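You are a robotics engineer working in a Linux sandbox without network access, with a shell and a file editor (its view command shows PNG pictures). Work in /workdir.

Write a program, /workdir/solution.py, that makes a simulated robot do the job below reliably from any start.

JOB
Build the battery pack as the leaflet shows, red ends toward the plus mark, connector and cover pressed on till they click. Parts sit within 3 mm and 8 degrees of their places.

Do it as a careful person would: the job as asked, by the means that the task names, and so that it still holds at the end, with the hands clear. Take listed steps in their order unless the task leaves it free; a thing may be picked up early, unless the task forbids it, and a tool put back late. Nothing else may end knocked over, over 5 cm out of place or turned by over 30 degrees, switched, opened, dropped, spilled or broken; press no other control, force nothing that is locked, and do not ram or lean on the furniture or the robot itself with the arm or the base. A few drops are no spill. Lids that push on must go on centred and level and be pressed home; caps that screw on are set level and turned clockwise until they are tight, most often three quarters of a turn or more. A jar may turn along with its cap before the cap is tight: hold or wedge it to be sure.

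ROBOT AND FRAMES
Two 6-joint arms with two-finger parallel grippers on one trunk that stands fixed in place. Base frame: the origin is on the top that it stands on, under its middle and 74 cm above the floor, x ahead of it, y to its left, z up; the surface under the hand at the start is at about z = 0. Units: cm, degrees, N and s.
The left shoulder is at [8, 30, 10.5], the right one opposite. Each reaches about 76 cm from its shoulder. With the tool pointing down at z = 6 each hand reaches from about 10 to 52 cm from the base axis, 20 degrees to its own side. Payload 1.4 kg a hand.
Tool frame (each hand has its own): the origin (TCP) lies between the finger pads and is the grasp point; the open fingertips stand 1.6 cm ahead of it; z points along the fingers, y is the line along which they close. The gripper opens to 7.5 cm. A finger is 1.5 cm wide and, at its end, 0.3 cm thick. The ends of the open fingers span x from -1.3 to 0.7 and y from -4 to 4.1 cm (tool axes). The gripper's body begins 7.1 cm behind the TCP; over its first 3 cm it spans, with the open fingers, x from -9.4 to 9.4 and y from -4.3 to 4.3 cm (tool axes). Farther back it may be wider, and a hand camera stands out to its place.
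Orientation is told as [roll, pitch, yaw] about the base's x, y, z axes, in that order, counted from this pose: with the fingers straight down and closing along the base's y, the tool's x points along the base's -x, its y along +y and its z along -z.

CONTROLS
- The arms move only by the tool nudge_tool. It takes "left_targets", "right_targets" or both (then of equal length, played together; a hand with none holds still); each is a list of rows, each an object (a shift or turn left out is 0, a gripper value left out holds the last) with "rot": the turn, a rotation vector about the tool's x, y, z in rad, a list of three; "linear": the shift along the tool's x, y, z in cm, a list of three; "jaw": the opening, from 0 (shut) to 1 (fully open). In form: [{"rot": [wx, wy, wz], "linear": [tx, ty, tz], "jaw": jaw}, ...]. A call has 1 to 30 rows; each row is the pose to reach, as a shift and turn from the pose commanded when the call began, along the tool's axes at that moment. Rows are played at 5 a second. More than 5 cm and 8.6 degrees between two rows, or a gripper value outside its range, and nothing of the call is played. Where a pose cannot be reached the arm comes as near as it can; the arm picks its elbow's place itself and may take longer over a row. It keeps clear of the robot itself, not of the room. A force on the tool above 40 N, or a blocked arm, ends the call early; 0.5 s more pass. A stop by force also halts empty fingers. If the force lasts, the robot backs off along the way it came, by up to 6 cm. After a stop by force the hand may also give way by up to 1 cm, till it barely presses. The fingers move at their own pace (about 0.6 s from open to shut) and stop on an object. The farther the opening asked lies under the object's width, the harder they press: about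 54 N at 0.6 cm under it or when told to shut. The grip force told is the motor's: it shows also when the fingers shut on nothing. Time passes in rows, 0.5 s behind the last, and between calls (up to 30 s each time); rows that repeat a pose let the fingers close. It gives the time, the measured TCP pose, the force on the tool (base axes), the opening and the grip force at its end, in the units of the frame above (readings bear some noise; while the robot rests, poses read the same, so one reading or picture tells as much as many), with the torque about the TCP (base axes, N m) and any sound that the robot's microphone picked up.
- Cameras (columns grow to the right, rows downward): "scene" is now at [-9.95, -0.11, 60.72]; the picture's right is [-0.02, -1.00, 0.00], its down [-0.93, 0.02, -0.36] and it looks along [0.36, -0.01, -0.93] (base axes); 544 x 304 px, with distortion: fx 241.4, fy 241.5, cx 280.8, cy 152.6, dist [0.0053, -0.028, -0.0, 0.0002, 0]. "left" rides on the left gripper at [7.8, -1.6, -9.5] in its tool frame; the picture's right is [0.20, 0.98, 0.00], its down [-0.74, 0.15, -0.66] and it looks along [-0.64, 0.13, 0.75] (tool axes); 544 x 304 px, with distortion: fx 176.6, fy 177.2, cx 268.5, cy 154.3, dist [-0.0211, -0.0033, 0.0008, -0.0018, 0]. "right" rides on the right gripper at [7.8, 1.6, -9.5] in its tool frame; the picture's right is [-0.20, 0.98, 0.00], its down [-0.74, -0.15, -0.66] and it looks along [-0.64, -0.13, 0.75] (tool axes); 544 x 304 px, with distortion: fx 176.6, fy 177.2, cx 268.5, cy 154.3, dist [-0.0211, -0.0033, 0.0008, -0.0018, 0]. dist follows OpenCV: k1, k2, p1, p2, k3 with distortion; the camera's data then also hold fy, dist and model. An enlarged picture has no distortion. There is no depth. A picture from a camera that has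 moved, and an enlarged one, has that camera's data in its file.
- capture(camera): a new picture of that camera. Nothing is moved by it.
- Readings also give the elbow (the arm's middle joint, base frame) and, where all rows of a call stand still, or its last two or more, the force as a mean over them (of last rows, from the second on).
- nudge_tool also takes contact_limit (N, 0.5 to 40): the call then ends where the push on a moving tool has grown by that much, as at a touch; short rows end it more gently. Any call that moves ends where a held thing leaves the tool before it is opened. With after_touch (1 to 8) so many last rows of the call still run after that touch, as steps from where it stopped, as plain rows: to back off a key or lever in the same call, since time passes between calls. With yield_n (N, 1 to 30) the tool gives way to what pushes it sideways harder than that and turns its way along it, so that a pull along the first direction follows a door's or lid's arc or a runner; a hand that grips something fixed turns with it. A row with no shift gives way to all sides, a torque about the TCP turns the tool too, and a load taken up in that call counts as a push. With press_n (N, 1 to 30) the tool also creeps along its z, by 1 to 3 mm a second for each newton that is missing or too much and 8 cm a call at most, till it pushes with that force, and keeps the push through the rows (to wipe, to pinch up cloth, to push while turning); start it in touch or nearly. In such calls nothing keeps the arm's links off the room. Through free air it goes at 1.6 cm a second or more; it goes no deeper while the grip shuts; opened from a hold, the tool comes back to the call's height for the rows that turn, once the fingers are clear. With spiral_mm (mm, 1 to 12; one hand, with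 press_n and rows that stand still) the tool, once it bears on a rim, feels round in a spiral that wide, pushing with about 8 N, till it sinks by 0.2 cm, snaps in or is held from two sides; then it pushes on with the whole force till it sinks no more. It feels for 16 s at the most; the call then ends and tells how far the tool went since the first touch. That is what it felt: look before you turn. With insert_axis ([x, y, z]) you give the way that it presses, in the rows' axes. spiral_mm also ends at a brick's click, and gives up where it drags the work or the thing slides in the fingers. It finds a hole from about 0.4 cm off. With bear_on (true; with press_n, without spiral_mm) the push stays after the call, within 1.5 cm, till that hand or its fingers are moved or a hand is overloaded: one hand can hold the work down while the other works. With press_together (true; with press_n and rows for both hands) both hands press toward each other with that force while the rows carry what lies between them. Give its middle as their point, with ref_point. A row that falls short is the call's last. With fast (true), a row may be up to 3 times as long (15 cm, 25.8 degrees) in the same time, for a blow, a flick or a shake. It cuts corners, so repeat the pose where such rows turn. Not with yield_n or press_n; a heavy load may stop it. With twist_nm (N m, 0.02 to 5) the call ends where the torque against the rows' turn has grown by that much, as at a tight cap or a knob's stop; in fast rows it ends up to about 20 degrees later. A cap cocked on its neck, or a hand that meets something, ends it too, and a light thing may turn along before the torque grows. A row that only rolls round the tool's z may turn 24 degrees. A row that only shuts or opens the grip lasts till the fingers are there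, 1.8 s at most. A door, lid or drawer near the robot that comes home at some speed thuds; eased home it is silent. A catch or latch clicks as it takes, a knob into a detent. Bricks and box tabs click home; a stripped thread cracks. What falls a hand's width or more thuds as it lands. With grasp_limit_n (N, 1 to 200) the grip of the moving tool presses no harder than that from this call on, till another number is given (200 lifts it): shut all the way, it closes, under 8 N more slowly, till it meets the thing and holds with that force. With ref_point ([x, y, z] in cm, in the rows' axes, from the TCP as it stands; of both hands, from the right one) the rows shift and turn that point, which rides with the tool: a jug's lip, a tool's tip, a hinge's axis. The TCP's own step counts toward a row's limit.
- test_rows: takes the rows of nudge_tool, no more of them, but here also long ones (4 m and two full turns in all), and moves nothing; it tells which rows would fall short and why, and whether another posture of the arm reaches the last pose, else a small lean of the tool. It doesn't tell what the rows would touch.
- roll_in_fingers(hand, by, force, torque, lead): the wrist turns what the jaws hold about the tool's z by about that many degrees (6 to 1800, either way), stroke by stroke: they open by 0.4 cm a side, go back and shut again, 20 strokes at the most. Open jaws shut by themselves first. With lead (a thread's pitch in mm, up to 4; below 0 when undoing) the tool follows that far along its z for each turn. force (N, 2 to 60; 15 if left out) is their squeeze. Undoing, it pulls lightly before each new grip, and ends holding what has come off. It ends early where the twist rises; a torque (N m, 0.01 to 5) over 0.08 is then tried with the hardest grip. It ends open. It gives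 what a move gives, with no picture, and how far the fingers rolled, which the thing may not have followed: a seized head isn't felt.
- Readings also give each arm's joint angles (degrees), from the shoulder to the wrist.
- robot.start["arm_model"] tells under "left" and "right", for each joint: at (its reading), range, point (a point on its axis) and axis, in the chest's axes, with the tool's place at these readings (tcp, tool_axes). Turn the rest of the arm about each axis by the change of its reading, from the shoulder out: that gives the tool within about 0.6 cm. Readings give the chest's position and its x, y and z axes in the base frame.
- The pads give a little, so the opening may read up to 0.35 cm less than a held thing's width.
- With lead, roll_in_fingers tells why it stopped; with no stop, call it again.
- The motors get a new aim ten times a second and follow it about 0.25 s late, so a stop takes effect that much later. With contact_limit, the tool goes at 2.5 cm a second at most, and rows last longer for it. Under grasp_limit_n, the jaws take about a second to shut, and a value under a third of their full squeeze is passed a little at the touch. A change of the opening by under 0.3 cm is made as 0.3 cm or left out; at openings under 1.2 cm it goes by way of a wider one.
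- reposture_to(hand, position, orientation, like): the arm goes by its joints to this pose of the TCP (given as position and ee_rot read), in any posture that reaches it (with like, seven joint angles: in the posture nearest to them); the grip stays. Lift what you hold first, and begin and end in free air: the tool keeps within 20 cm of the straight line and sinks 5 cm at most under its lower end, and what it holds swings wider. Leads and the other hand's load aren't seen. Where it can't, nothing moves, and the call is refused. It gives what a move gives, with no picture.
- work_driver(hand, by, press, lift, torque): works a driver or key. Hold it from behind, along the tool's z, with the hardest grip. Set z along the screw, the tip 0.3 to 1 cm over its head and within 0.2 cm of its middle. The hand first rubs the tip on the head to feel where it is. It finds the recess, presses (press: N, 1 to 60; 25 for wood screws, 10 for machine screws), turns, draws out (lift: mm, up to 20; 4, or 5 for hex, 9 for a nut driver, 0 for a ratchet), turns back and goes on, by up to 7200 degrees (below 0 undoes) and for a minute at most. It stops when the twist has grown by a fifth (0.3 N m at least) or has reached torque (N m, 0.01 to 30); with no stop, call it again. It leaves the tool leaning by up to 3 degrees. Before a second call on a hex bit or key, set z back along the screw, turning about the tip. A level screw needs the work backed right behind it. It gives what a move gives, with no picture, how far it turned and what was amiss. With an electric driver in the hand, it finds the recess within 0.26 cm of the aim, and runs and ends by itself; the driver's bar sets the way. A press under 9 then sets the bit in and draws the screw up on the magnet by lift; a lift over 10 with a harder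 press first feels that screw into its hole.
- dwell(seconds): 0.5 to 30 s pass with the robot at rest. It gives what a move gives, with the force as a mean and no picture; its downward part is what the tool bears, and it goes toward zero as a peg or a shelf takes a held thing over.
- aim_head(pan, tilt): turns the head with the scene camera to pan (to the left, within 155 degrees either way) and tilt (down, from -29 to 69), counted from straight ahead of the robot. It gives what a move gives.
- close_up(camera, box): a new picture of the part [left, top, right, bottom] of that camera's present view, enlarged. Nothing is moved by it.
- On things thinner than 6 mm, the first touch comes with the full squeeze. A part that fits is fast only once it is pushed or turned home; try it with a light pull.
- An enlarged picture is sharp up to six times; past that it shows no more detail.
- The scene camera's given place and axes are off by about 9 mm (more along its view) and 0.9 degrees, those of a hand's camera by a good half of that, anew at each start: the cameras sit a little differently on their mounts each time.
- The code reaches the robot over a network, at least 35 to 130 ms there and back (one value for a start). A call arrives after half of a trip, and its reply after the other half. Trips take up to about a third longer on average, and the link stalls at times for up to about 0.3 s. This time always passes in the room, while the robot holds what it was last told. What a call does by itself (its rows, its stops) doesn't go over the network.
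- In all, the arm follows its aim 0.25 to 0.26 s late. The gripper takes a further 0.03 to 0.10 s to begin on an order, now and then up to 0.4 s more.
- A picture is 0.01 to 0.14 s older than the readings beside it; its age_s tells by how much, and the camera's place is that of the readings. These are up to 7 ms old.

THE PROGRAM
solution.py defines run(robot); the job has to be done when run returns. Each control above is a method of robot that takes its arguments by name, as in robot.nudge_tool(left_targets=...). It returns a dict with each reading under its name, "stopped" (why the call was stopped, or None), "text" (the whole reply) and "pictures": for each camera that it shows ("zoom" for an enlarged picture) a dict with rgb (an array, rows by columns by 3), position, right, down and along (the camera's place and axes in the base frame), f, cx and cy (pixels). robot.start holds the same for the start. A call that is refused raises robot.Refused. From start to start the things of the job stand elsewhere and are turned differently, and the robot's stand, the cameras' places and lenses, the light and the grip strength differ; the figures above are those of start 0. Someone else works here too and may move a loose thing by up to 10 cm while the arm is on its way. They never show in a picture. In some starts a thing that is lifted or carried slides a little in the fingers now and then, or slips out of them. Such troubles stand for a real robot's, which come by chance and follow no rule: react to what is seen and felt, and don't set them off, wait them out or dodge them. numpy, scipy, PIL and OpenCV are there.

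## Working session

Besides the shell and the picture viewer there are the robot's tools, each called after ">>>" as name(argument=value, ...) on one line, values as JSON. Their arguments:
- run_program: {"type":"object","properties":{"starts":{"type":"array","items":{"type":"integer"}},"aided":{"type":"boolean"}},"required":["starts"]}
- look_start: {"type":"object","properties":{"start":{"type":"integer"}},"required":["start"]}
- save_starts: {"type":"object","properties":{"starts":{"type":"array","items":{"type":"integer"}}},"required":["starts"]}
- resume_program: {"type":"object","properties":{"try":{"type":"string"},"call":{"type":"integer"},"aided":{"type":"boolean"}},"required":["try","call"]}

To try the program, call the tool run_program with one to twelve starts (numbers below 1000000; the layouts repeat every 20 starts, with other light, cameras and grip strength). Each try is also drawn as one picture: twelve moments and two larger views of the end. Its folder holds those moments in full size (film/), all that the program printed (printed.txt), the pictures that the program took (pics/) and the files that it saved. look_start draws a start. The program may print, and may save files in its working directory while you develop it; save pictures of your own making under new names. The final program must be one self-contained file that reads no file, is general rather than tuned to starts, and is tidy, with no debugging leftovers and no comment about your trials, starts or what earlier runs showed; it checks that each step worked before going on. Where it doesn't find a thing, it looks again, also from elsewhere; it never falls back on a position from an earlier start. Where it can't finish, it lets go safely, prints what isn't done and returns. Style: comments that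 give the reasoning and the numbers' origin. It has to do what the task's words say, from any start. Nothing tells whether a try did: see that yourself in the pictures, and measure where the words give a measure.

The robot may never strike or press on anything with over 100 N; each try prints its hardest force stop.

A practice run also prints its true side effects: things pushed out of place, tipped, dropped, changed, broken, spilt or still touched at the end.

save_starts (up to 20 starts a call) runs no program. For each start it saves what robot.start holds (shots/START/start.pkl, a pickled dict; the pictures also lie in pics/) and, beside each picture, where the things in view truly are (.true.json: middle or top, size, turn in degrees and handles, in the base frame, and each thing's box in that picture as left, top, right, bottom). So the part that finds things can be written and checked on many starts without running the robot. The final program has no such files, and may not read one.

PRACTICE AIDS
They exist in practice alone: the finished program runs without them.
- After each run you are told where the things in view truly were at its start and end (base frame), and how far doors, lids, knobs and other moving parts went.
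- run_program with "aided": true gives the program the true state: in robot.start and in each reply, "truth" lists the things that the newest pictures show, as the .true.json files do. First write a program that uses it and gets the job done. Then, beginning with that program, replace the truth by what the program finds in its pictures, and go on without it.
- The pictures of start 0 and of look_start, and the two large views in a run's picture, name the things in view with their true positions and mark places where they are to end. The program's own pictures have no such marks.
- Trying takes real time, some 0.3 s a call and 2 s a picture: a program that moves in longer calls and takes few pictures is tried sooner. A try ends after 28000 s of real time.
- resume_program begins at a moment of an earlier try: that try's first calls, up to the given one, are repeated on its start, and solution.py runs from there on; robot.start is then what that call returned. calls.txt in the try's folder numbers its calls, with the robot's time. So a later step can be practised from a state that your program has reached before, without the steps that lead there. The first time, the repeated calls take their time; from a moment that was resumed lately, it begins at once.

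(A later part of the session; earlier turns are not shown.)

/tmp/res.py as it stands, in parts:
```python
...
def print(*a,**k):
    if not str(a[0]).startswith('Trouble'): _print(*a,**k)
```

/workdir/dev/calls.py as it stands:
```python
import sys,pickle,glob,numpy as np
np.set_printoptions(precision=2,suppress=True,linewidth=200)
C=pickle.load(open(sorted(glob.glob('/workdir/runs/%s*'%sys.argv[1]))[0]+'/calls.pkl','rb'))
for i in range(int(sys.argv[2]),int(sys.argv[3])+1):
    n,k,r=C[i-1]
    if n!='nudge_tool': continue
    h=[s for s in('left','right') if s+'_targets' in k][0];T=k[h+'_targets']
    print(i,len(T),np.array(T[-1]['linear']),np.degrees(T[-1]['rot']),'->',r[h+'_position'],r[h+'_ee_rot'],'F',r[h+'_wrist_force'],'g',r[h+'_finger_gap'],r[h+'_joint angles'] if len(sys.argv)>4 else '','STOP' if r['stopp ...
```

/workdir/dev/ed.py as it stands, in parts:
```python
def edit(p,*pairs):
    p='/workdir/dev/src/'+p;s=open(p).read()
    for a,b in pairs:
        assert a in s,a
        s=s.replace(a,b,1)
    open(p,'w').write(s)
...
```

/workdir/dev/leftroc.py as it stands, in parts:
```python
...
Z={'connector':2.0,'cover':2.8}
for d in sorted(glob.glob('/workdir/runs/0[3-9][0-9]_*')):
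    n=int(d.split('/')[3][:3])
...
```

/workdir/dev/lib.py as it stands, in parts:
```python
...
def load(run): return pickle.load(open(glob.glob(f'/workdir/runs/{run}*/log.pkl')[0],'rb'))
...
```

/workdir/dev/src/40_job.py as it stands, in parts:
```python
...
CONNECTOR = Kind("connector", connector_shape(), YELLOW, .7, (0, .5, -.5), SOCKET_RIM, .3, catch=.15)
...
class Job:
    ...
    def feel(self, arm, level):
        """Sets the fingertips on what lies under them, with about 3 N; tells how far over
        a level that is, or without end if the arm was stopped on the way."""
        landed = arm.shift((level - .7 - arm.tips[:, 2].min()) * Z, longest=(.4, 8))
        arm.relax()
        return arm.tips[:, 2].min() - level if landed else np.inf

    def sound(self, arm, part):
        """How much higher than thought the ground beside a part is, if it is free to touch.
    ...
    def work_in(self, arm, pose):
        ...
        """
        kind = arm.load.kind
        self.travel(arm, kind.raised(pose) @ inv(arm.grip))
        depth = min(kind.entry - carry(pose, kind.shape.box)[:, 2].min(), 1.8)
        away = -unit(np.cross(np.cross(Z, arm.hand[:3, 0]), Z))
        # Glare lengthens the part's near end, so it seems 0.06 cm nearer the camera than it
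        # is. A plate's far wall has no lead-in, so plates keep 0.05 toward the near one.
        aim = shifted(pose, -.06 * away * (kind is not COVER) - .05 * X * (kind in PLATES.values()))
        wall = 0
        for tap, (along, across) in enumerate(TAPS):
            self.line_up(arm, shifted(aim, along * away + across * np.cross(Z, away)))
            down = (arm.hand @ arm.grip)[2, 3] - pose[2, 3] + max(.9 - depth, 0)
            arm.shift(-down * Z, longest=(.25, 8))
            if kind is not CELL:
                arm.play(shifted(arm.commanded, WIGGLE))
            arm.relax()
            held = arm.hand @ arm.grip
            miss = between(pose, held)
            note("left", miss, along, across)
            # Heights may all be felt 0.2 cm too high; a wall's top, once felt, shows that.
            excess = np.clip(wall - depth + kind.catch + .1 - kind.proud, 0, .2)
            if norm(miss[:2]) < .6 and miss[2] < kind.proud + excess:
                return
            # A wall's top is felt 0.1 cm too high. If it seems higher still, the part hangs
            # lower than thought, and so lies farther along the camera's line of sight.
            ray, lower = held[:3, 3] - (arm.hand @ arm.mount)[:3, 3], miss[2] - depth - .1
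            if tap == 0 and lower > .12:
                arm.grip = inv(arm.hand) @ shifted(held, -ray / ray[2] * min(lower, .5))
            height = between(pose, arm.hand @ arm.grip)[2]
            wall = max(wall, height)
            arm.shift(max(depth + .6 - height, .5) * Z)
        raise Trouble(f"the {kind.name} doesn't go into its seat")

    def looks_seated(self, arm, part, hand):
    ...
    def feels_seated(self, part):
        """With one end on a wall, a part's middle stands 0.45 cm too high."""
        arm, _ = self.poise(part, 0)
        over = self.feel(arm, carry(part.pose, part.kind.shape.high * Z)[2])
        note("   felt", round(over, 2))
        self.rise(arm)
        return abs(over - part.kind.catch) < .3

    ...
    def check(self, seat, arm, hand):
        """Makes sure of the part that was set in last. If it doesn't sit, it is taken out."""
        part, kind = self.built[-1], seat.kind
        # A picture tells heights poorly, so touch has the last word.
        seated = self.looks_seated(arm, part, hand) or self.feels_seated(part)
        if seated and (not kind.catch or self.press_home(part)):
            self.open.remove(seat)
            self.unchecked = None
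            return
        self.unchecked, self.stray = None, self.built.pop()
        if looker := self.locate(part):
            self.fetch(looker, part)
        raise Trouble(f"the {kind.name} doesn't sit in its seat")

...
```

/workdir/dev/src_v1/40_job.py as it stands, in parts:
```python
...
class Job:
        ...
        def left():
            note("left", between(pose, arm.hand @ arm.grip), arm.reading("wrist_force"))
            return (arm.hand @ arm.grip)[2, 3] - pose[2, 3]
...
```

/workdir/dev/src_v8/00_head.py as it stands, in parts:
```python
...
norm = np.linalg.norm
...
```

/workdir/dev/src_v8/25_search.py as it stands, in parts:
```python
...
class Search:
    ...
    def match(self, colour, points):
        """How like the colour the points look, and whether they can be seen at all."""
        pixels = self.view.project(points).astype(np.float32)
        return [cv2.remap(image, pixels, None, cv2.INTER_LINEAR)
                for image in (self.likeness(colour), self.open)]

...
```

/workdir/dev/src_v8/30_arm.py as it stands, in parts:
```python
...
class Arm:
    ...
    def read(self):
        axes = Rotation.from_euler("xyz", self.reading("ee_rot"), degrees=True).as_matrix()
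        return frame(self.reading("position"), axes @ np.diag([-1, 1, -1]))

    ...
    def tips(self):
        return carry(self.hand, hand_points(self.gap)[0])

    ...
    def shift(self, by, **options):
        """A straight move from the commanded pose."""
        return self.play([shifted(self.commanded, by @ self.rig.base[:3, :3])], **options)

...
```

```bash
cd /workdir && grep -v "fit[0-9]* fitted\|identify\|survey base" runs/061_start7000/notes.txt | sed -n 20,110p | cut -c1-220; grep -v "fit[0-9]* fitted" runs/061_start7002/notes.txt | grep -B22 -A22 "TROUBLE" | cut -c1-200
```

```text
[59] plan right board [-27.79 -16.05   0.9 ] grasp [-1.88  0.    1.8 ] [-0.14  0.   -0.99] seat [2.4 0.  2.1]
[59] pick right board t=144
[60]    ! nudge_tool stopped in row 17 (right hand): the arm was blocked (arm near the robot's body); the commanded pose is now the measured one
[61] TROUBLE the arm was stopped on its way
[76] plan left board [-27.79 -16.05   0.9 ] grasp [-1.45  0.    1.74] [-0.42  0.   -0.91] seat [2.4 0.  2.1]
[76] pick left board t=180
[79]    sighted [0.6, 0.61] [ 0.17 -1.04  0.    0.07  0.    0.82]
[84]    last board q0.48 n228 [ 0.2   0.02  0.   -0.34  0.06  0.23]
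[85]    ! nudge_tool left hand out of reach, approached as far as the arm can: row 8 (row 8: the arm would meet the robot's body; short by 0.5 cm and 0.0 degrees)
[87]    sound inf
[92]    gap 0 -> 0.39 53.6
[93]    load q0.47 [-0.02  0.24  0.    0.   -0.01  0.43] 
[94] place left board t=202
[96]    load q0.28 [-0.01 -0.01 -0.   -0.   -0.02  0.05] 
[96]    miss [0.23 0.35 2.24]
[99]    load q0.27 [ 0.01 -0.   -0.   -0.   -0.01  0.02] 
[99]    miss [0.08 0.02 0.1 ]
[104] left [ 0.02  0.05  0.41 -0.3  -0.28  0.56] 0 0
[106]    load q0.30 [ 0.03  0.    0.   -0.    0.01 -0.03] 
[106]    miss [0.1  0.09 0.47]
[116] left [ 0.04  0.07  0.36 -0.31 -0.77  0.23] 0 0
[118]    load q0.31 [-0.    0.    0.   -0.    0.01 -0.03] 
[118]    miss [0.1  0.06 0.37]
[126] left [ 0.18  0.14  0.39 -0.53 -0.65  0.13] -0.14 0
[128]    load q0.30 [ 0.01  0.    0.    0.    0.01 -0.04] 
[128]    miss [0.04 0.17 0.29]
[136] left [ 0.18 -0.1   0.38 -0.02 -0.8   0.5 ] 0.14 0
[138]    load q0.30 [-0.    0.    0.   -0.    0.01 -0.02] 
[138]    miss [0.24 0.05 0.55]
[141]    load q0.33 [ 0.   -0.   -0.   -0.01 -0.01  0.04] 
[141]    miss [0.13 0.08 0.16]
[148] left [ 0.38  0.08  0.36 -0.04 -0.53  0.61] 0 0.16
[150]    load q0.29 [ 0.01 -0.   -0.   -0.01 -0.01  0.03] 
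[150]    miss [0.45 0.21 0.49]
[160] left [-0.02  0.12  0.3  -0.08 -0.49  0.34] 0 -0.16
[161]    gap 1.25 -> 1.29 0.1
[164]    fit206 looks_seated board q0.28 n130 [-0.11  0.   -0.4   0.   -0.16 -0.01  0.02]
[164] seated board [-0.   -0.11 -0.4   0.16  0.   -0.01] 0.28
[170]    felt -0.71
[183]    fit213 locate board q0.28 n241 [ 0.31  0.11 -0.42  0.65  0.68  0.36  0.03]
[183]    fit214 locate board q0.70 n366 [ -0.01   0.07  -0.05 -25.4   -0.61   0.79   0.02]
[183]    fit215 locate board q0.70 n366 [ 0.01 -0.07 -0.05 25.4   0.61  0.79  0.02]
[183]    fit216 locate board q0.69 n366 [-0.02  0.03 -0.03 25.68  0.67  5.37  0.02]
[183]    fit217 locate board q0.69 n366 [  0.02  -0.03  -0.03 -25.68  -0.67   5.37   0.02]
[183]    fit218 locate board q0.75 n319 [ -0.14   0.38  -0.19 -50.94  -0.82   1.85   0.01]
[183]    fit219 locate board q0.75 n319 [ 0.14 -0.38 -0.19 50.93  0.82  1.85  0.01]
[183]    fit220 locate board q0.70 n369 [  0.02   0.15  -0.05 -29.37  -0.73   0.75   0.01]
[183]    fit221 locate board q0.70 n369 [-0.02 -0.15 -0.05 29.37  0.73  0.75  0.01]
[183]    fit222 locate board q0.69 n367 [ -0.05   0.2   -0.03 -17.57   0.13  -2.39   0.02]
[183]    fit223 locate board q0.69 n367 [ 0.05 -0.2  -0.03 17.59 -0.13 -2.4   0.02]
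[183]    fit224 locate board q0.68 n369 [  0.1    0.47  -0.14 -27.5   -0.38  -8.61   0.01]
[183]    fit225 locate board q0.68 n369 [-0.1  -0.47 -0.14 27.5   0.38 -8.61  0.01]
[183]    fit226 locate board q0.25 n399 [ 0.14 -0.26 -0.31 17.97 -2.29  1.27 -0.07]
[183]    fit227 locate board q0.21 n404 [  0.1   -0.05   0.   -12.56   4.21   4.27  -0.05]
[183]    fit228 locate board q0.33 n398 [ 0.33 -0.54 -0.12 -3.73 -1.18  1.52 -0.05]
[183]    fit229 locate board q0.33 n398 [-0.32  0.52 -0.12  3.8   1.17  1.36 -0.05]
[183]    fit230 locate lying board q0.69 n367 [-0.07 -0.03  0.07  2.55  0.91  0.23  0.02]
[183]    fit231 locate lying board q0.69 n367 [ 0.07  0.03  0.07 -2.55 -0.91  0.23  0.02]
[183]    fit232 locate lying board q0.69 n367 [-0.09 -0.03  0.09 -1.74  0.36 -0.18  0.02]
[183]    fit233 locate lying board q0.69 n367 [ 0.09  0.03  0.09  1.74 -0.36 -0.18  0.02]
[183]    fit234 locate lying board q0.69 n367 [-0.07 -0.    0.04 -0.3  -0.48 -0.13  0.02]
[183]    fit235 locate lying board q0.69 n367 [ 0.07  0.    0.04  0.3   0.48 -0.13  0.02]
[183]    fit236 locate lying board q0.69 n367 [ 0.11  0.04  0.12  5.46 -0.94  0.35  0.02]
[183]    fit237 locate lying board q0.69 n367 [-0.11 -0.04  0.12 -5.49  0.94  0.36  0.02]
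[183]    fit238 locate lying board q0.69 n367 [ 0.07  0.03  0.1   9.31 -3.11  0.09  0.02]
[183]    fit239 locate lying board q0.69 n367 [-0.07 -0.03  0.1  -9.31  3.11  0.09  0.02]
[183]    fit240 locate lying board q0.19 n362 [-0.12  0.48 -0.35 26.13  0.82 -7.47  0.01]
[183]    fit241 locate lying board q0.19 n362 [  0.13  -0.46  -0.33 -25.26  -0.99  -7.26   0.01]
[183]    located [(0.63, False, 5.9, 0.2, 0.2), (0.63, False, 5.9, 0.2, 0.2), (0.63, False, 5.9, 0.2, 0.2), (0.62, False, 5.9, 0.2, 0.2)]
[183]    fetch left 0.5 [-5.47  0.    1.53] [-0.14  0.   -0.99] 9.0 [5.88 0.18 0.2 ] [-0.03  0.01  1.  ]
[192]    gap 0 -> 0.0 39.4
[193]    gap 4.0 -> 4.0 0.1
[193] TROUBLE the fingers didn't close on the board
[195] retrieve t=329
[207]    fit246 locate board q0.44 n327 [ 0.04 -0.1   0.38 -9.56  0.8  -0.33  0.03]
[207]    fit247 locate board q0.48 n330 [ 0.28  0.45  0.13  8.58 -0.74  0.07 -0.  ]
[207]    fit248 locate board q0.48 n330 [-0.28 -0.45  0.13 -8.6   0.74  0.07 -0.  ]
[207]    fit249 locate board q0.49 n326 [  0.15  -0.35   0.08 -18.1   -0.67  -7.35   0.  ]
[207]    fit250 locate board q0.49 n326 [-0.15  0.35  0.08 18.09  0.68 -7.35  0.  ]
[207]    fit251 locate board q0.46 n328 [ 0.01  0.08 -0.   -5.95 -0.53 -0.05  0.  ]
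[207]    fit252 locate board q0.46 n328 [-0.01 -0.08 -0.    5.95  0.53 -0.05  0.  ]
[207]    fit253 locate board q0.47 n331 [-0.08  0.46  0.2   6.24  3.93 -8.87 -0.  ]
[207]    fit254 locate board q0.47 n332 [ 0.08 -0.46  0.2  -6.21 -3.93 -8.87 -0.  ]
[207]    fit255 locate board q0.50 n310 [ -0.2    0.19  -0.05 -43.56   1.01  -6.1    0.01]
[207]    fit256 locate board q0.50 n310 [ 0.2  -0.19 -0.05 43.55 -1.01 -6.1   0.01]
[207]    fit257 locate board q0.47 n330 [ 0.   -0.07  0.03  2.93  1.04 -3.75 -0.  ]
[207]    fit258 locate board q0.47 n330 [-0.    0.07  0.03 -2.9  -1.04 -3.74 -0.  ]
[207]    fit259 locate board q0.27 n374 [ -0.35  -0.11   0.17 -11.76  -4.34  -5.16  -0.09]
[207]    fit260 locate board q0.27 n374 [ 0.35  0.11  0.17 11.87  4.32 -5.17 -0.09]
[207]    fit261 locate board q0.48 n329 [ 0.3   0.61  0.07  1.74 -1.24  0.26 -0.  ]
[207]    fit262 locate board q0.48 n329 [-0.3  -0.61  0.07 -1.77  1.24  0.27 -0.  ]
[443]    press [-0.02 -0.14  0.28  0.47 -0.68 -0.16] [3.5, 1.1, 11.0]
[444]    press [-0.12 -0.01  0.24  0.57 -0.68  0.06] [-0.1, -1.1, 12.3]
[445]    press [-0.1  -0.03  0.21  0.66 -0.79  0.07] [-1.2, -1.2, 14.6]
[446]    press [-0.08 -0.03  0.19  0.66 -0.89  0.06] [-1.7, -0.9, 18.3]
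[447]    press [-0.09 -0.02  0.16  0.75 -0.99  0.17] [-1.8, -1.8, 21.2]
[448]    press [-0.12  0.05  0.14  0.84 -1.    0.39] [-3.2, -4.0, 23.2]
[449]    press [-0.03 -0.06  0.07  1.13 -1.11  0.33] [-2.0, -2.2, 28.2]
[450]    press [-0.1  -0.02 -0.03  1.13 -0.91  0.43] [-3.0, -3.4, 28.2]
[451]    press [-0.24 -0.15 -0.45  1.03 -0.31  0.42] [-3.4, -2.1, 31.3]
[465]    fit354 locate connector q0.80 n174 [-0.29  0.02  0.28 -0.88  8.4  -0.92  0.02]
[465]    fit355 locate connector q0.42 n89 [  0.37  -0.35  -0.   -18.78  -3.65  -0.53   0.02]
[465]    fit356 locate connector q0.46 n98 [-0.41  0.36  0.14 18.19 -0.19  3.23 -0.04]
[465]    fit357 locate connector q0.42 n84 [-0.04  0.1  -0.1   3.1  -2.71  2.91 -0.04]
[465]    fit358 locate connector q0.42 n84 [ 0.04 -0.1  -0.1  -3.22  2.69  2.88 -0.04]
[465]    fit359 locate connector q0.22 n137 [  0.24  -0.01   0.15 -12.92   1.81  -2.35  -0.01]
[465]    fit360 locate connector q0.20 n137 [-0.24  0.01  0.16 12.93 -2.21 -2.33 -0.  ]
[465]    fit361 locate connector q0.31 n155 [ 0.09  0.14  0.08 -8.78  3.2   0.6  -0.04]
[465]    fit362 locate connector q0.30 n155 [-0.12 -0.11  0.1   9.53 -3.49  1.26 -0.04]
[465]    located [(0.71, True, -0.3, -12.3, 2.3), (0.24, True, -0.3, -12.5, 2.1), (0.23, True, -0.3, -12.5, 2.1), (0.17, True, -0.4, -12.4, 2.2)]
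[465]    fetch right 1.2 [ 0.   -0.73  1.71] [-0.    0.28 -0.96] 1.7 [ -0.29 -12.33   2.28] [0.15 0.01 0.99]
[474]    gap 0 -> 3.47 58.1
[476]    load q0.73 [-0.17  0.02 -0.   -0.01 -0.    0.92] 
[476] TROUBLE the connector doesn't sit in its seat
[478] set_down right t=744
[485]    gap 5.82 -> 5.77 0.0
[499]    identify cover [(0.88, 10.3, 9.2), (0.08, 18.2, 6.4), (0.1, 18.5, 0.8)]
[499]    identify connector [(0.78, -23.9, 7.6)]
[499] survey base [-37.87  -6.31   0.01] 3 2 [('cover', 10.3, 9.2), ('connector', -23.9, 7.6)]
[499] plan right connector [-23.87   7.57   0.8 ] grasp [-1.02  0.    1.72] [ 0.14 -0.   -0.99] seat [  0.   -12.35   2.  ]
[499] pick right connector t=765
[502]    identify connector [(0.83, -23.6, 8.6)]
[502]    sighted [0.85, 0.86] [ 0.3   1.03  0.    1.9  -0.03  0.89]
[506]    last connector q0.79 n126 [-0.06 -0.    0.    0.97  0.02 -0.57]
[508]    sound 0.59
[511]    gap 0 -> 1.09 59.2
[512]    load q0.79 [-0.02  0.03 -0.    0.01  0.04 -0.25] 
[513] place right connector t=777
[515]    load q0.79 [ 0.   -0.   -0.    0.    0.02  0.  ] 
[515]    miss [0.05 0.22 2.26]
[518]    load q0.75 [ 0.   -0.   -0.    0.    0.02  0.  ] 
[518]    miss [0.04 0.06 0.11]
[526] left [-0.    0.13  0.1   0.87 -0.82  0.08] 0 0
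[527]    gap 2.0 -> 1.99 0.0
[530]    fit385 looks_seated connector q0.93 n101 [ 0.01 -0.    0.14  0.    0.05 -0.    0.01]
[530] seated connector [ 0.01 -0.    0.14  0.    0.05 -0.  ] 0.93
```

View /workdir/runs/061_start7000/film.png

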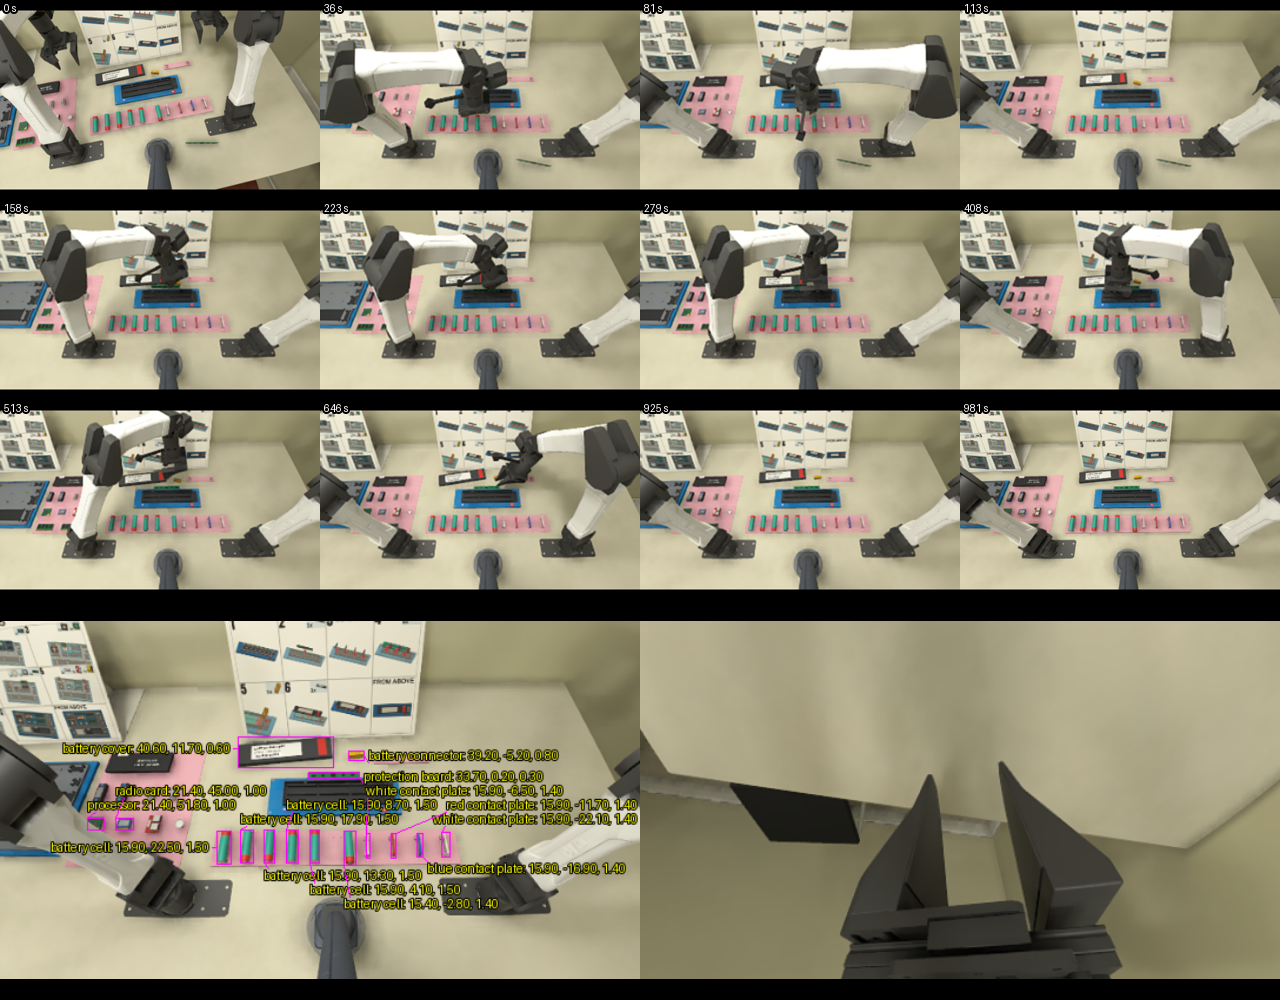

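```bash
cd /workdir && python3 dev/calls.py 061_start7000 77 94 j; echo; python3 dev/calls.py 060_start6180 62 76 j; echo;  python3 dev/calls.py 060_start6160 76 92 j; grep -h "sound" runs/060_start6160/notes.txt | head -2
```

```text
77 30 [ 58.76 -29.67   3.06] [ 28.94 -10.09 143.06] -> [17.7, -13.78, 9.11] [0.6, -23.1, -80.8] F [-1.1, 5.0, -2.0] g 7.2 [74.9, 28.8, 0.0, 76.6, 51.5, 88.3, -5.4] 
78 6 [ -1.12 -19.29   0.88] [ 9.67 -4.26 22.07] -> [-0.91, -18.5, 8.59] [1.4, -27.3, -105.3] F [-1.2, -5.7, 1.8] g 7.2 [98.0, 33.7, 0.0, 71.2, 47.9, 88.1, -6.4] 
80 3 [-0.84  0.45  0.44] [-0.33  0.08 -0.74] -> [-1.03, -19.37, 8.49] [1.4, -27.4, -105.0] F [1.0, 1.9, -0.5] g 2.62 [98.0, 35.9, 0.0, 68.0, 48.8, 88.2, -6.2] 
81 6 [ 1.51 -0.08  3.15] [-0. -0.  0.] -> [-1.09, -19.5, 5.32] [1.4, -27.6, -105.0] F [0.0, 1.1, 2.1] g 2.62 [98.1, 36.6, 0.0, 74.1, 41.7, 88.2, -6.1] 
82 2 [0.19 0.48 0.38] [-0.28  0.56 -0.37] -> [-0.54, -19.59, 4.58] [1.2, -26.6, -104.4] F [0.9, 0.8, -0.5] g 2.62 [97.4, 37.7, 0.0, 73.7, 42.0, 88.1, -6.2] 
83 2 [-0.07  0.11 -0.08] [-0.23 -0.15 -0.01] -> [-0.42, -19.59, 4.64] [1.5, -26.6, -104.3] F [-0.9, 1.6, -0.5] g 2.62 [97.4, 37.7, 0.0, 73.6, 42.1, 88.4, -6.2] 
85 8 [ 1.25 -0.08  2.51] [ 0.  0. -0.] -> [-0.44, -19.71, 3.14] [1.5, -26.9, -104.3] F [-0.1, -0.9, 3.5] g 2.62 [97.4, 38.3, 0.0, 76.1, 38.6, 88.4, -6.2] 
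88 2 [-0.11  0.06 -0.28] [-0.02  0.06 -0.  ] -> [-0.49, -19.61, 3.17] [1.5, -26.7, -104.4] F [0.0, -0.1, -1.0] g 2.62 [97.4, 38.3, 0.0, 76.0, 39.1, 88.4, -6.2] 
89 2 [-0.18  0.08 -0.26] [-0.02 -0.08 -0.01] -> [-0.43, -19.61, 3.35] [1.5, -26.6, -104.3] F [-1.1, 0.4, 0.3] g 2.62 [97.4, 38.3, 0.0, 75.5, 39.6, 88.4, -6.2] 
90 2 [-0.13  0.03 -0.14] [ 0.01 -0.15  0.05] -> [-0.56, -19.68, 3.62] [1.5, -26.6, -104.4] F [0.9, 4.1, -2.2] g 2.62 [97.5, 38.3, 0.0, 74.8, 40.2, 88.4, -6.2] 
91 2 [ 0.02  0.1  -0.  ] [-0.02 -0.15 -0.01] -> [-0.41, -19.7, 3.64] [1.5, -26.6, -104.3] F [0.4, -0.1, -0.4] g 2.62 [97.4, 38.3, 0.0, 74.9, 40.2, 88.4, -6.2] 
92 2 [-0.  0. -0.] [ 0. -0.  0.] -> [-0.4, -19.7, 3.65] [1.5, -26.6, -104.3] F [0.0, -1.2, 0.7] g 0.39 [97.4, 38.3, 0.0, 74.9, 40.2, 88.4, -6.2] 
94 5 [-2.21  0.12 -4.27] [ 0. -0.  0.] -> [-0.31, -19.68, 8.13] [1.5, -26.4, -104.3] F [-0.1, 4.1, -3.4] g 0.39 [97.2, 37.6, 0.0, 65.7, 50.4, 88.3, -6.3] 

63 2 [-0.55  0.27  0.17] [-0.01 -0.03  0.  ] -> [0.08, -17.32, 8.44] [1.4, -18.2, -103.7] F [0.5, -0.2, 0.0] g 2.61 [97.5, 40.5, 0.0, 58.5, 62.7, 89.4, -5.9] 
64 6 [ 1.   -0.06  3.31] [-0.  0.  0.] -> [0.14, -17.57, 5.02] [1.5, -18.4, -103.7] F [0.2, 0.6, -0.1] g 2.61 [97.4, 41.0, 0.0, 65.6, 55.0, 89.5, -6.0] 
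65 2 [0.11 0.   0.26] [0.23 0.37 0.1 ] -> [0.14, -17.5, 4.54] [1.3, -17.6, -104.1] F [-0.3, 1.6, -0.3] g 2.61 [97.4, 41.7, 0.0, 65.3, 55.4, 89.3, -6.4] 
67 8 [ 0.86 -0.05  2.72] [ 0.  0. -0.] -> [0.1, -17.55, 2.94] [1.3, -17.7, -104.1] F [-0.1, -2.0, 4.0] g 2.61 [97.4, 42.1, 0.0, 68.3, 51.8, 89.3, -6.4] 
70 2 [-0.11  0.1  -0.31] [-0.01 -0.18 -0.25] -> [-0.01, -17.43, 3.18] [1.2, -17.5, -104.1] F [-0.4, -6.9, 0.4] g 2.61 [97.6, 42.0, 0.0, 67.8, 52.6, 89.3, -6.2] 
71 2 [-0.12  0.14 -0.17] [-0.06 -0.25 -0.19] -> [0.16, -17.48, 3.29] [1.3, -17.5, -103.9] F [-1.1, 0.9, -1.9] g 2.61 [97.3, 42.1, 0.0, 67.5, 52.9, 89.3, -6.2] 
72 2 [-0.09  0.01 -0.1 ] [ 0.05 -0.25 -0.05] -> [0.15, -17.65, 3.41] [1.3, -18.1, -103.9] F [-0.3, -1.5, 0.7] g 2.61 [97.3, 41.8, 0.0, 67.8, 52.3, 89.3, -6.2] 
73 2 [ 0.05 -0.01 -0.06] [ 0.05  0.17 -0.04] -> [0.23, -17.54, 3.48] [1.2, -17.8, -103.6] F [-0.6, -6.4, 1.3] g 2.61 [97.2, 41.7, 0.0, 67.7, 52.7, 89.3, -6.1] 
74 2 [-0.02 -0.05  0.02] [ 0.04 -0.05  0.15] -> [0.2, -17.54, 3.44] [1.3, -17.8, -103.7] F [0.0, -0.4, -0.7] g 2.61 [97.3, 41.8, 0.0, 67.6, 52.7, 89.3, -6.1] 
75 2 [0. 0. 0.] [-0. -0.  0.] -> [0.2, -17.55, 3.45] [1.3, -17.8, -103.7] F [-0.3, -2.3, 1.4] g 0.38 [97.3, 41.8, 0.0, 67.7, 52.7, 89.3, -6.1] 

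76 6 [ -0.91 -18.45   1.16] [ 6.53 -2.69 23.24] -> [-0.05, -16.27, 8.08] [0.7, -17.6, -105.0] F [-0.3, 0.7, -0.4] g 7.24 [97.5, 38.4, 0.0, 62.8, 61.3, 88.4, -7.1] 
79 3 [-0.92  0.19  0.28] [-0.09 -0.14 -0.24] -> [-0.19, -17.37, 8.08] [0.7, -17.9, -104.6] F [-0.6, -0.6, 0.8] g 2.67 [97.5, 41.2, 0.0, 58.1, 62.8, 88.5, -6.8] 
80 6 [ 1.02 -0.04  3.32] [-0. -0.  0.] -> [-0.28, -17.45, 4.85] [0.7, -18.2, -104.6] F [-0.3, -0.6, 0.5] g 2.67 [97.6, 41.0, 0.0, 65.8, 55.0, 88.5, -6.6] 
81 2 [0.04 0.21 0.18] [-0.09  0.23 -0.12] -> [-0.18, -17.39, 4.71] [0.7, -18.1, -104.5] F [0.2, 0.4, 0.5] g 2.67 [97.5, 41.0, 0.0, 66.2, 54.7, 88.5, -6.6] 
82 2 [-0.05  0.15  0.11] [-0.07  0.16 -0.06] -> [-0.05, -17.41, 4.28] [0.8, -17.4, -104.4] F [-0.6, 0.1, 0.0] g 2.67 [97.4, 41.8, 0.0, 65.7, 55.1, 88.7, -6.7] 
83 2 [-0.15  0.07 -0.18] [ 0.03 -0.34  0.  ] -> [-0.03, -17.67, 4.6] [0.8, -17.9, -104.4] F [-1.2, -5.7, 1.2] g 2.67 [97.4, 42.0, 0.0, 64.7, 55.4, 88.7, -6.7] 
84 2 [ 0.08  0.   -0.02] [0.03 0.01 0.01] -> [-0.1, -17.69, 4.51] [0.9, -17.9, -104.5] F [-0.1, -0.8, 1.2] g 2.67 [97.4, 42.0, 0.0, 64.9, 55.3, 88.7, -6.7] 
85 2 [ 0.09  0.05 -0.08] [ 0.07  0.02 -0.06] -> [-0.01, -17.44, 4.17] [0.8, -17.4, -104.4] F [0.0, -1.7, -0.5] g 2.67 [97.4, 42.0, 0.0, 65.6, 55.0, 88.7, -6.7] 
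86 2 [-0.16  0.03 -0.25] [ 0.03 -0.34  0.  ] -> [0.04, -17.44, 4.24] [0.5, -17.5, -104.3] F [-0.3, -0.7, 0.2] g 2.67 [97.2, 41.9, 0.0, 65.6, 55.1, 88.4, -6.7] 
88 7 [ 0.8  -0.03  2.45] [-0. -0. -0.] -> [0.04, -17.4, 2.94] [0.5, -17.8, -104.2] F [-0.8, -4.2, 5.8] g 2.67 [97.2, 41.8, 0.0, 68.9, 51.7, 88.4, -6.7] 
90 3 [ 0.03 -0.11 -1.18] [-0.2  -0.08  0.2 ] -> [0.0, -17.0, 3.84] [0.6, -17.6, -104.4] F [-1.3, -7.2, 0.5] g 2.67 [97.4, 40.6, 0.0, 68.8, 53.0, 88.5, -6.7] 
91 2 [-0.04  0.01 -0.14] [-0.11 -0.2   0.  ] -> [-0.01, -16.97, 3.81] [0.5, -17.5, -104.4] F [0.3, -0.9, 0.3] g 2.67 [97.4, 40.6, 0.0, 68.8, 53.1, 88.4, -6.7] 
92 2 [-0.07  0.03 -0.16] [-0.18 -0.27  0.  ] -> [0.07, -16.93, 4.17] [1.1, -18.0, -104.5] F [0.0, -1.7, -0.1] g 2.67 [97.4, 39.8, 0.0, 69.4, 52.7, 88.9, -6.7] 
[89]    sound 0.62
[127]    sound -0.04
```

```bash
cd /workdir && python3 - <<'E'
import glob,re,numpy as np,collections
S=collections.defaultdict(list)
for f in sorted(glob.glob('runs/05[2369]_*/notes.txt')+glob.glob('runs/06*/notes.txt')):
    kind=None
    for l in open(f):
        m=re.match(r'\[\d+\] plan (\w+) (.*?) \[(.*?)\]',l)
        if m: kind=m.group(2);side=m.group(1);pos=np.array(m.group(3).split(),float)
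        m=re.match(r'\[\d+\]    sound (\S+)',l)
        if m:
            v=float(m.group(1));S[kind.split()[-1]].append(v)
            if abs(v)>.45: print(f[5:-10],side,kind,pos,v)
for k,v in S.items(): print(k,len(v),np.percentile(v,[1,5,50,95,99]).round(2))
E
```

```text
052_start3004 left blue plate [-12.29 -16.99   1.4 ] 0.59
052_start3004 right cell [-12.42  13.16   1.41] 0.48
052_start3004 right cell [-12.45  17.75   1.41] 0.72
052_start3009 left blue plate [-12.41 -16.82   1.4 ] 0.57
053_start4016 left blue plate [-12.26 -16.95   1.4 ] 0.5
053_start4016 right cell [-12.39  17.8    1.41] 0.49
053_start4018 left white plate [-12.43 -22.06   1.4 ] 0.58
053_start4019 left board [-31.36  -8.26   0.9 ] 0.55
053_start4039 left board [-31.39  -8.15   0.9 ] 0.6
053_start4059 left board [-31.41  -8.04   0.9 ] 0.59
056_start5015 left blue plate [-12.54 -16.78   1.4 ] 0.52
056_start5015 right cell [-12.6   17.7    1.41] 0.5
056_start5016 left blue plate [-12.41 -16.87   1.4 ] 0.47
056_start5016 right cell [-12.5   17.74   1.41] 0.5
056_start5018 left white plate [-12.34 -22.1    1.4 ] 0.46
056_start5019 left board [-31.33  -8.2    0.9 ] 0.52
056_start5023 left blue plate [-12.39 -16.85   1.4 ] 0.63
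059_start6024 left blue plate [-12.34 -16.95   1.4 ] 0.5
059_start6024 right cell [-12.5   17.64   1.41] 0.62
059_start6029 left blue plate [-12.4  -16.84   1.4 ] 0.54
059_start6039 right board [-31.43  -7.75   0.9 ] 0.51
059_start6059 left board [-31.41  -8.02   0.9 ] 0.55
060_start6079 left board [-31.43  -8.02   0.9 ] 0.56
060_start6099 left board [-31.31  -7.89   0.9 ] 0.53
060_start6160 left board [-27.63 -16.2    0.9 ] 0.62
060_start6180 left board [-27.51 -16.47   0.9 ] inf
061_start7000 left board [-27.79 -16.05   0.9 ] inf
061_start7002 right connector [-23.87   7.57   0.8 ] 0.59
061_start7004 right cell [-12.48  17.7    1.41] 0.65
061_start7009 left blue plate [-12.31 -16.96   1.4 ] 0.51
061_start7019 left board [-31.37  -8.11   0.9 ] 0.58
board 72 [-0.3  -0.27 -0.02  0.59   nan]
plate 284 [-0.18 -0.12  0.05  0.41  0.57]
cell 448 [-0.23 -0.17  0.09  0.38  0.5 ]
connector 71 [-0.23 -0.21 -0.04  0.22  0.43]
numpy/lib/_function_base_impl.py:4671: RuntimeWarning: invalid value encountered in subtract
  diff_b_a = subtract(b, a)
```

```bash
cd /workdir && grep -v "fit[0-9]* fitted" runs/061_start7002/notes.txt | awk -F'[][]' '$2>=400 && $2<=443' | cut -c1-160; sed -i 's/0\[3-9\]\[0-9\]_/0[3-9][0-9]_/' dev/leftroc.py; python3 dev/leftroc.py 48 >/dev/null; python3 - <<'E'
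import pickle,numpy as np,collections
S=pickle.load(open('/tmp/left.pkl','rb'))
for k,v in S.items():
    seq=[];cur=[]
    for x in v:
        if cur and (x[0]!=cur[-1][0] or x[1]-cur[-1][1]>19 or cur[-1][2][2]<{'board':.35,'plate':.35,'cell':.85,'connector':.3,'cover':.6}[k]): seq.append(cur);cur=[]
        cur.append(x)
    seq.append(cur)
    m=[s for s in seq if len(s)>1]
    d=np.array([max(x[2][2] for x in s[:-1])-s[-1][2][2] for s in m])
    print(k,len(seq),len(m),np.sort(d)[:8].round(2))
    for s,dd in zip(m,d):
        if dd<.3: print('   ',s[0][0],[(round(float(x[2][2]),2),x[3]) for x in s])
E
```

```text
[401]    sound 0.27
[406]    gap 0 -> 1.09 59.2
[407]    load q0.81 [ 0.12 -0.01  0.   -0.   -0.01  0.45] 
[408] place right connector t=673
[410]    load q0.89 [-0. -0.  0. -0. -0.  0.] 
[410]    miss [0.12 0.   2.6 ]
[413]    load q0.84 [-0. -0.  0. -0. -0.  0.] 
[413]    miss [0.04 0.06 0.06]
[423] left [-0.1   0.1   0.29  0.78 -0.48  0.2 ] 0 0
[424]    gap 2.0 -> 1.99 0.0
[427]    fit342 looks_seated connector q0.95 n110 [-0.2  -0.    0.13 -0.    7.75 -0.02  0.01]
[427] seated connector [-0.2  -0.    0.13 -0.    7.75 -0.02] 0.95
[434]    felt 0.23
[440]    press [ 0.06 -0.01  0.68  0.2  -0.16 -0.08] [0.0, 1.0, 1.4]
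[441]    press [-0.09 -0.02  0.35  0.29 -0.27  0.03] [1.7, 0.5, 3.9]
[442]    press [-0.06 -0.06  0.29  0.28 -0.37  0.02] [2.2, 0.9, 7.9]
[443]    press [-0.02 -0.14  0.28  0.47 -0.68 -0.16] [3.5, 1.1, 11.0]
board 140 21 [0.05 0.06 0.11 0.65 0.66 0.73 0.74 0.74]
    060_start6180 [(0.44, 1.0), (0.41, 1.1), (0.46, 1.1), (0.44, 1.1), (0.4, 1.1), (0.43, 1.1), (0.39, 1.0), (0.42, 1.0), (0.35, 1.0), (0.38, 1.0), (0.45, 1.0), (0.41, 1.1)]
    060_start6180 [(0.97, 0.9), (1.06, 1.0), (0.99, 0.9), (0.97, 0.9), (1.06, 1.0), (0.99, 0.9), (0.92, 0.9), (0.93, 0.8), (1.0, 1.0), (0.9, 0.9), (1.1, 1.1), (1.04, 1.0)]
    061_start7000 [(0.41, 1.0), (0.36, 1.0), (0.39, 1.0), (0.38, 1.0), (0.36, 1.0), (0.3, 1.0)]
plate 540 45 [0.6  0.61 0.62 0.65 0.65 0.67 0.71 0.71]
cell 807 6 [0.9  1.35 1.39 1.39 1.39 1.55]
connector 134 19 [0.13 0.3  0.3  0.34 0.34 0.35 0.36 0.38]
    053_start4012 [(0.47, 0.5), (0.17, 0.1)]
    059_start6028 [(0.7, 0.5), (0.4, 0.1), (0.36, 0.1), (0.64, 0.5), (0.65, 0.5), (0.76, 0.6), (0.73, 0.5), (0.68, 0.5), (0.36, 0.1), (0.68, 0.5), (0.77, 0.6), (0.64, 0.5)]
cover 135 1 [0.08]
    053_start3000 [(0.63, 0.4), (0.61, 0.4), (0.55, 0.4)]
```

```bash
cd /workdir && python3 - <<'E'
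import glob,re,numpy as np,collections
R=collections.defaultdict(list)
for f in sorted(glob.glob('runs/04[89]_*/notes.txt')+glob.glob('runs/05[0-3689]_*/notes.txt')+glob.glob('runs/06*/notes.txt')):
    L=open(f).read().split('\n')
    for i,l in enumerate(L):
        m=re.match(r'\[\d+\] +fit\d+ looks_seated (.*?) q(\S+) n\d+ \[(.*)\]',l)
        if m:
            s=np.array(m.group(3).split(),float);k=m.group(1).split()[-1]
            nxt=[x for x in L[i+1:i+12] if ' felt ' in x]
            R[k].append((f[5:-10],float(m.group(2)),s,nxt[0].split()[-1] if nxt else None))
for k,v in R.items():
    a=np.array([x[2] for x in v]);print(k,len(v),'z',np.percentile(a[:,2],[0,1,50,99,100]).round(2),'slope',np.percentile(abs(a[:,4]),[50,95,99,100]).round(2),'felt',sum(x[3] is not None for x in v))
    for x in v:
        if x[3] is not None and (k in('connector','cover','board')): print('    ',x[0],x[1],x[2][[0,2,4]],x[3])
E
```

```text
board 132 z [-0.58 -0.57  0.    0.14  0.17] slope [0.32 5.74 6.16 6.65] felt 12
     048_start82 0.29 [-0.03 -0.58 -5.86] 0.15
     048_start88 0.3 [-0.   -0.44  5.76] 0.05
     049_start98 0.25 [ 0.1  -0.55  5.61] 0.1
     051_start2002 0.28 [-0.05 -0.52 -5.81] 0.09
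     053_start4018 0.33 [ 0.03 -0.54 -6.18] 0.12
     056_start5018 0.29 [ 0.08 -0.58  5.72] 0.17
     058_start6018 0.3 [-0.06 -0.52 -5.14] 0.13
     059_start6039 0.27 [-0.07 -0.45  6.65] 0.06
     060_start6160 0.35 [ 0.02 -0.27 -3.83] 0.07
     061_start7000 0.28 [-0.11 -0.4  -0.16] -0.71
     061_start7003 0.28 [-0.04 -0.53  6.11] 0.05
     061_start7004 0.28 [ 0.11 -0.44 -5.84] 0.11
plate 525 z [-1.37 -0.18  0.03  0.2   0.26] slope [1.02 2.23 2.62 6.87] felt 6
cell 786 z [-0.26 -0.2  -0.07  0.16  0.62] slope [0.44 1.24 1.89 5.86] felt 6
connector 132 z [-0.78  0.04  0.1   0.19  0.19] slope [0.3  0.6  1.36 7.75] felt 2
     058_start6000 0.03 [-0.01 -0.78  1.6 ] -0.52
     061_start7002 0.95 [-0.2   0.13  7.75] 0.23
cover 134 z [0.05 0.06 0.12 0.5  0.81] slope [0.09 0.26 0.92 2.57] felt 2
     053_start3000 0.66 [-0.74  0.63  0.36] 0.51
     056_start5040 0.54 [-0.01  0.81  1.03] 0.47
```

```bash
cd /workdir && python3 - <<'E'
exec(open('/workdir/dev/ed.py').read())
edit('40_job.py',
('''        a level that is, or without end if the arm was stopped on the way."""
        landed = arm.shift((level - .7 - arm.tips[:, 2].min()) * Z, longest=(.4, 8))
''','''        a level that is, or without end if the arm was stopped on the way."""
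        # Near its own body the robot cuts a move short. If it lets the hand go on by 0.4 cm
        # after that, it was the ground that held the hand back.
        landed = (arm.shift((level - .7 - arm.tips[:, 2].min()) * Z, longest=(.4, 8))
                  or arm.shift(-.4 * Z))
'''),
('''        wall = 0
        for tap''','''        wall, limit = 0, kind.proud
        for tap'''),
('''            # Heights may all be felt 0.2 cm too high; a wall's top, once felt, shows that.
            excess = np.clip(wall - depth + kind.catch + .1 - kind.proud, 0, .2)
            if norm(miss[:2]) < .6 and miss[2] < kind.proud + excess:
''','''            if norm(miss[:2]) < .6 and miss[2] < limit:
'''),
('''            wall = max(wall, height)
''','''            if height > kind.proud:
                # Heights may all be felt too high or too low. A wall's top, once felt, shows
                # that: the seat lies well under it.
                wall = max(wall, height)
                limit = np.clip(wall - depth + kind.catch + .1, kind.proud, kind.proud + .2)
                limit = min(limit, wall - .2)
'''),
('''        # A picture tells heights poorly, so touch has the last word.
        seated = self.looks_seated(arm, part, hand) or self.feels_seated(part)
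''','''        # A picture tells heights poorly, so touch has the last word; but not on the connector,
        # whose middle rises too little when one end rides on the socket's low rim.
        seated = self.looks_seated(arm, part, hand) or (kind is not CONNECTOR and self.feels_seated(part))
'''))
E
awk 'length>104' dev/src/40_job.py | grep -v "note("
```

```text
        seated = self.looks_seated(arm, part, hand) or (kind is not CONNECTOR and self.feels_seated(part))
```

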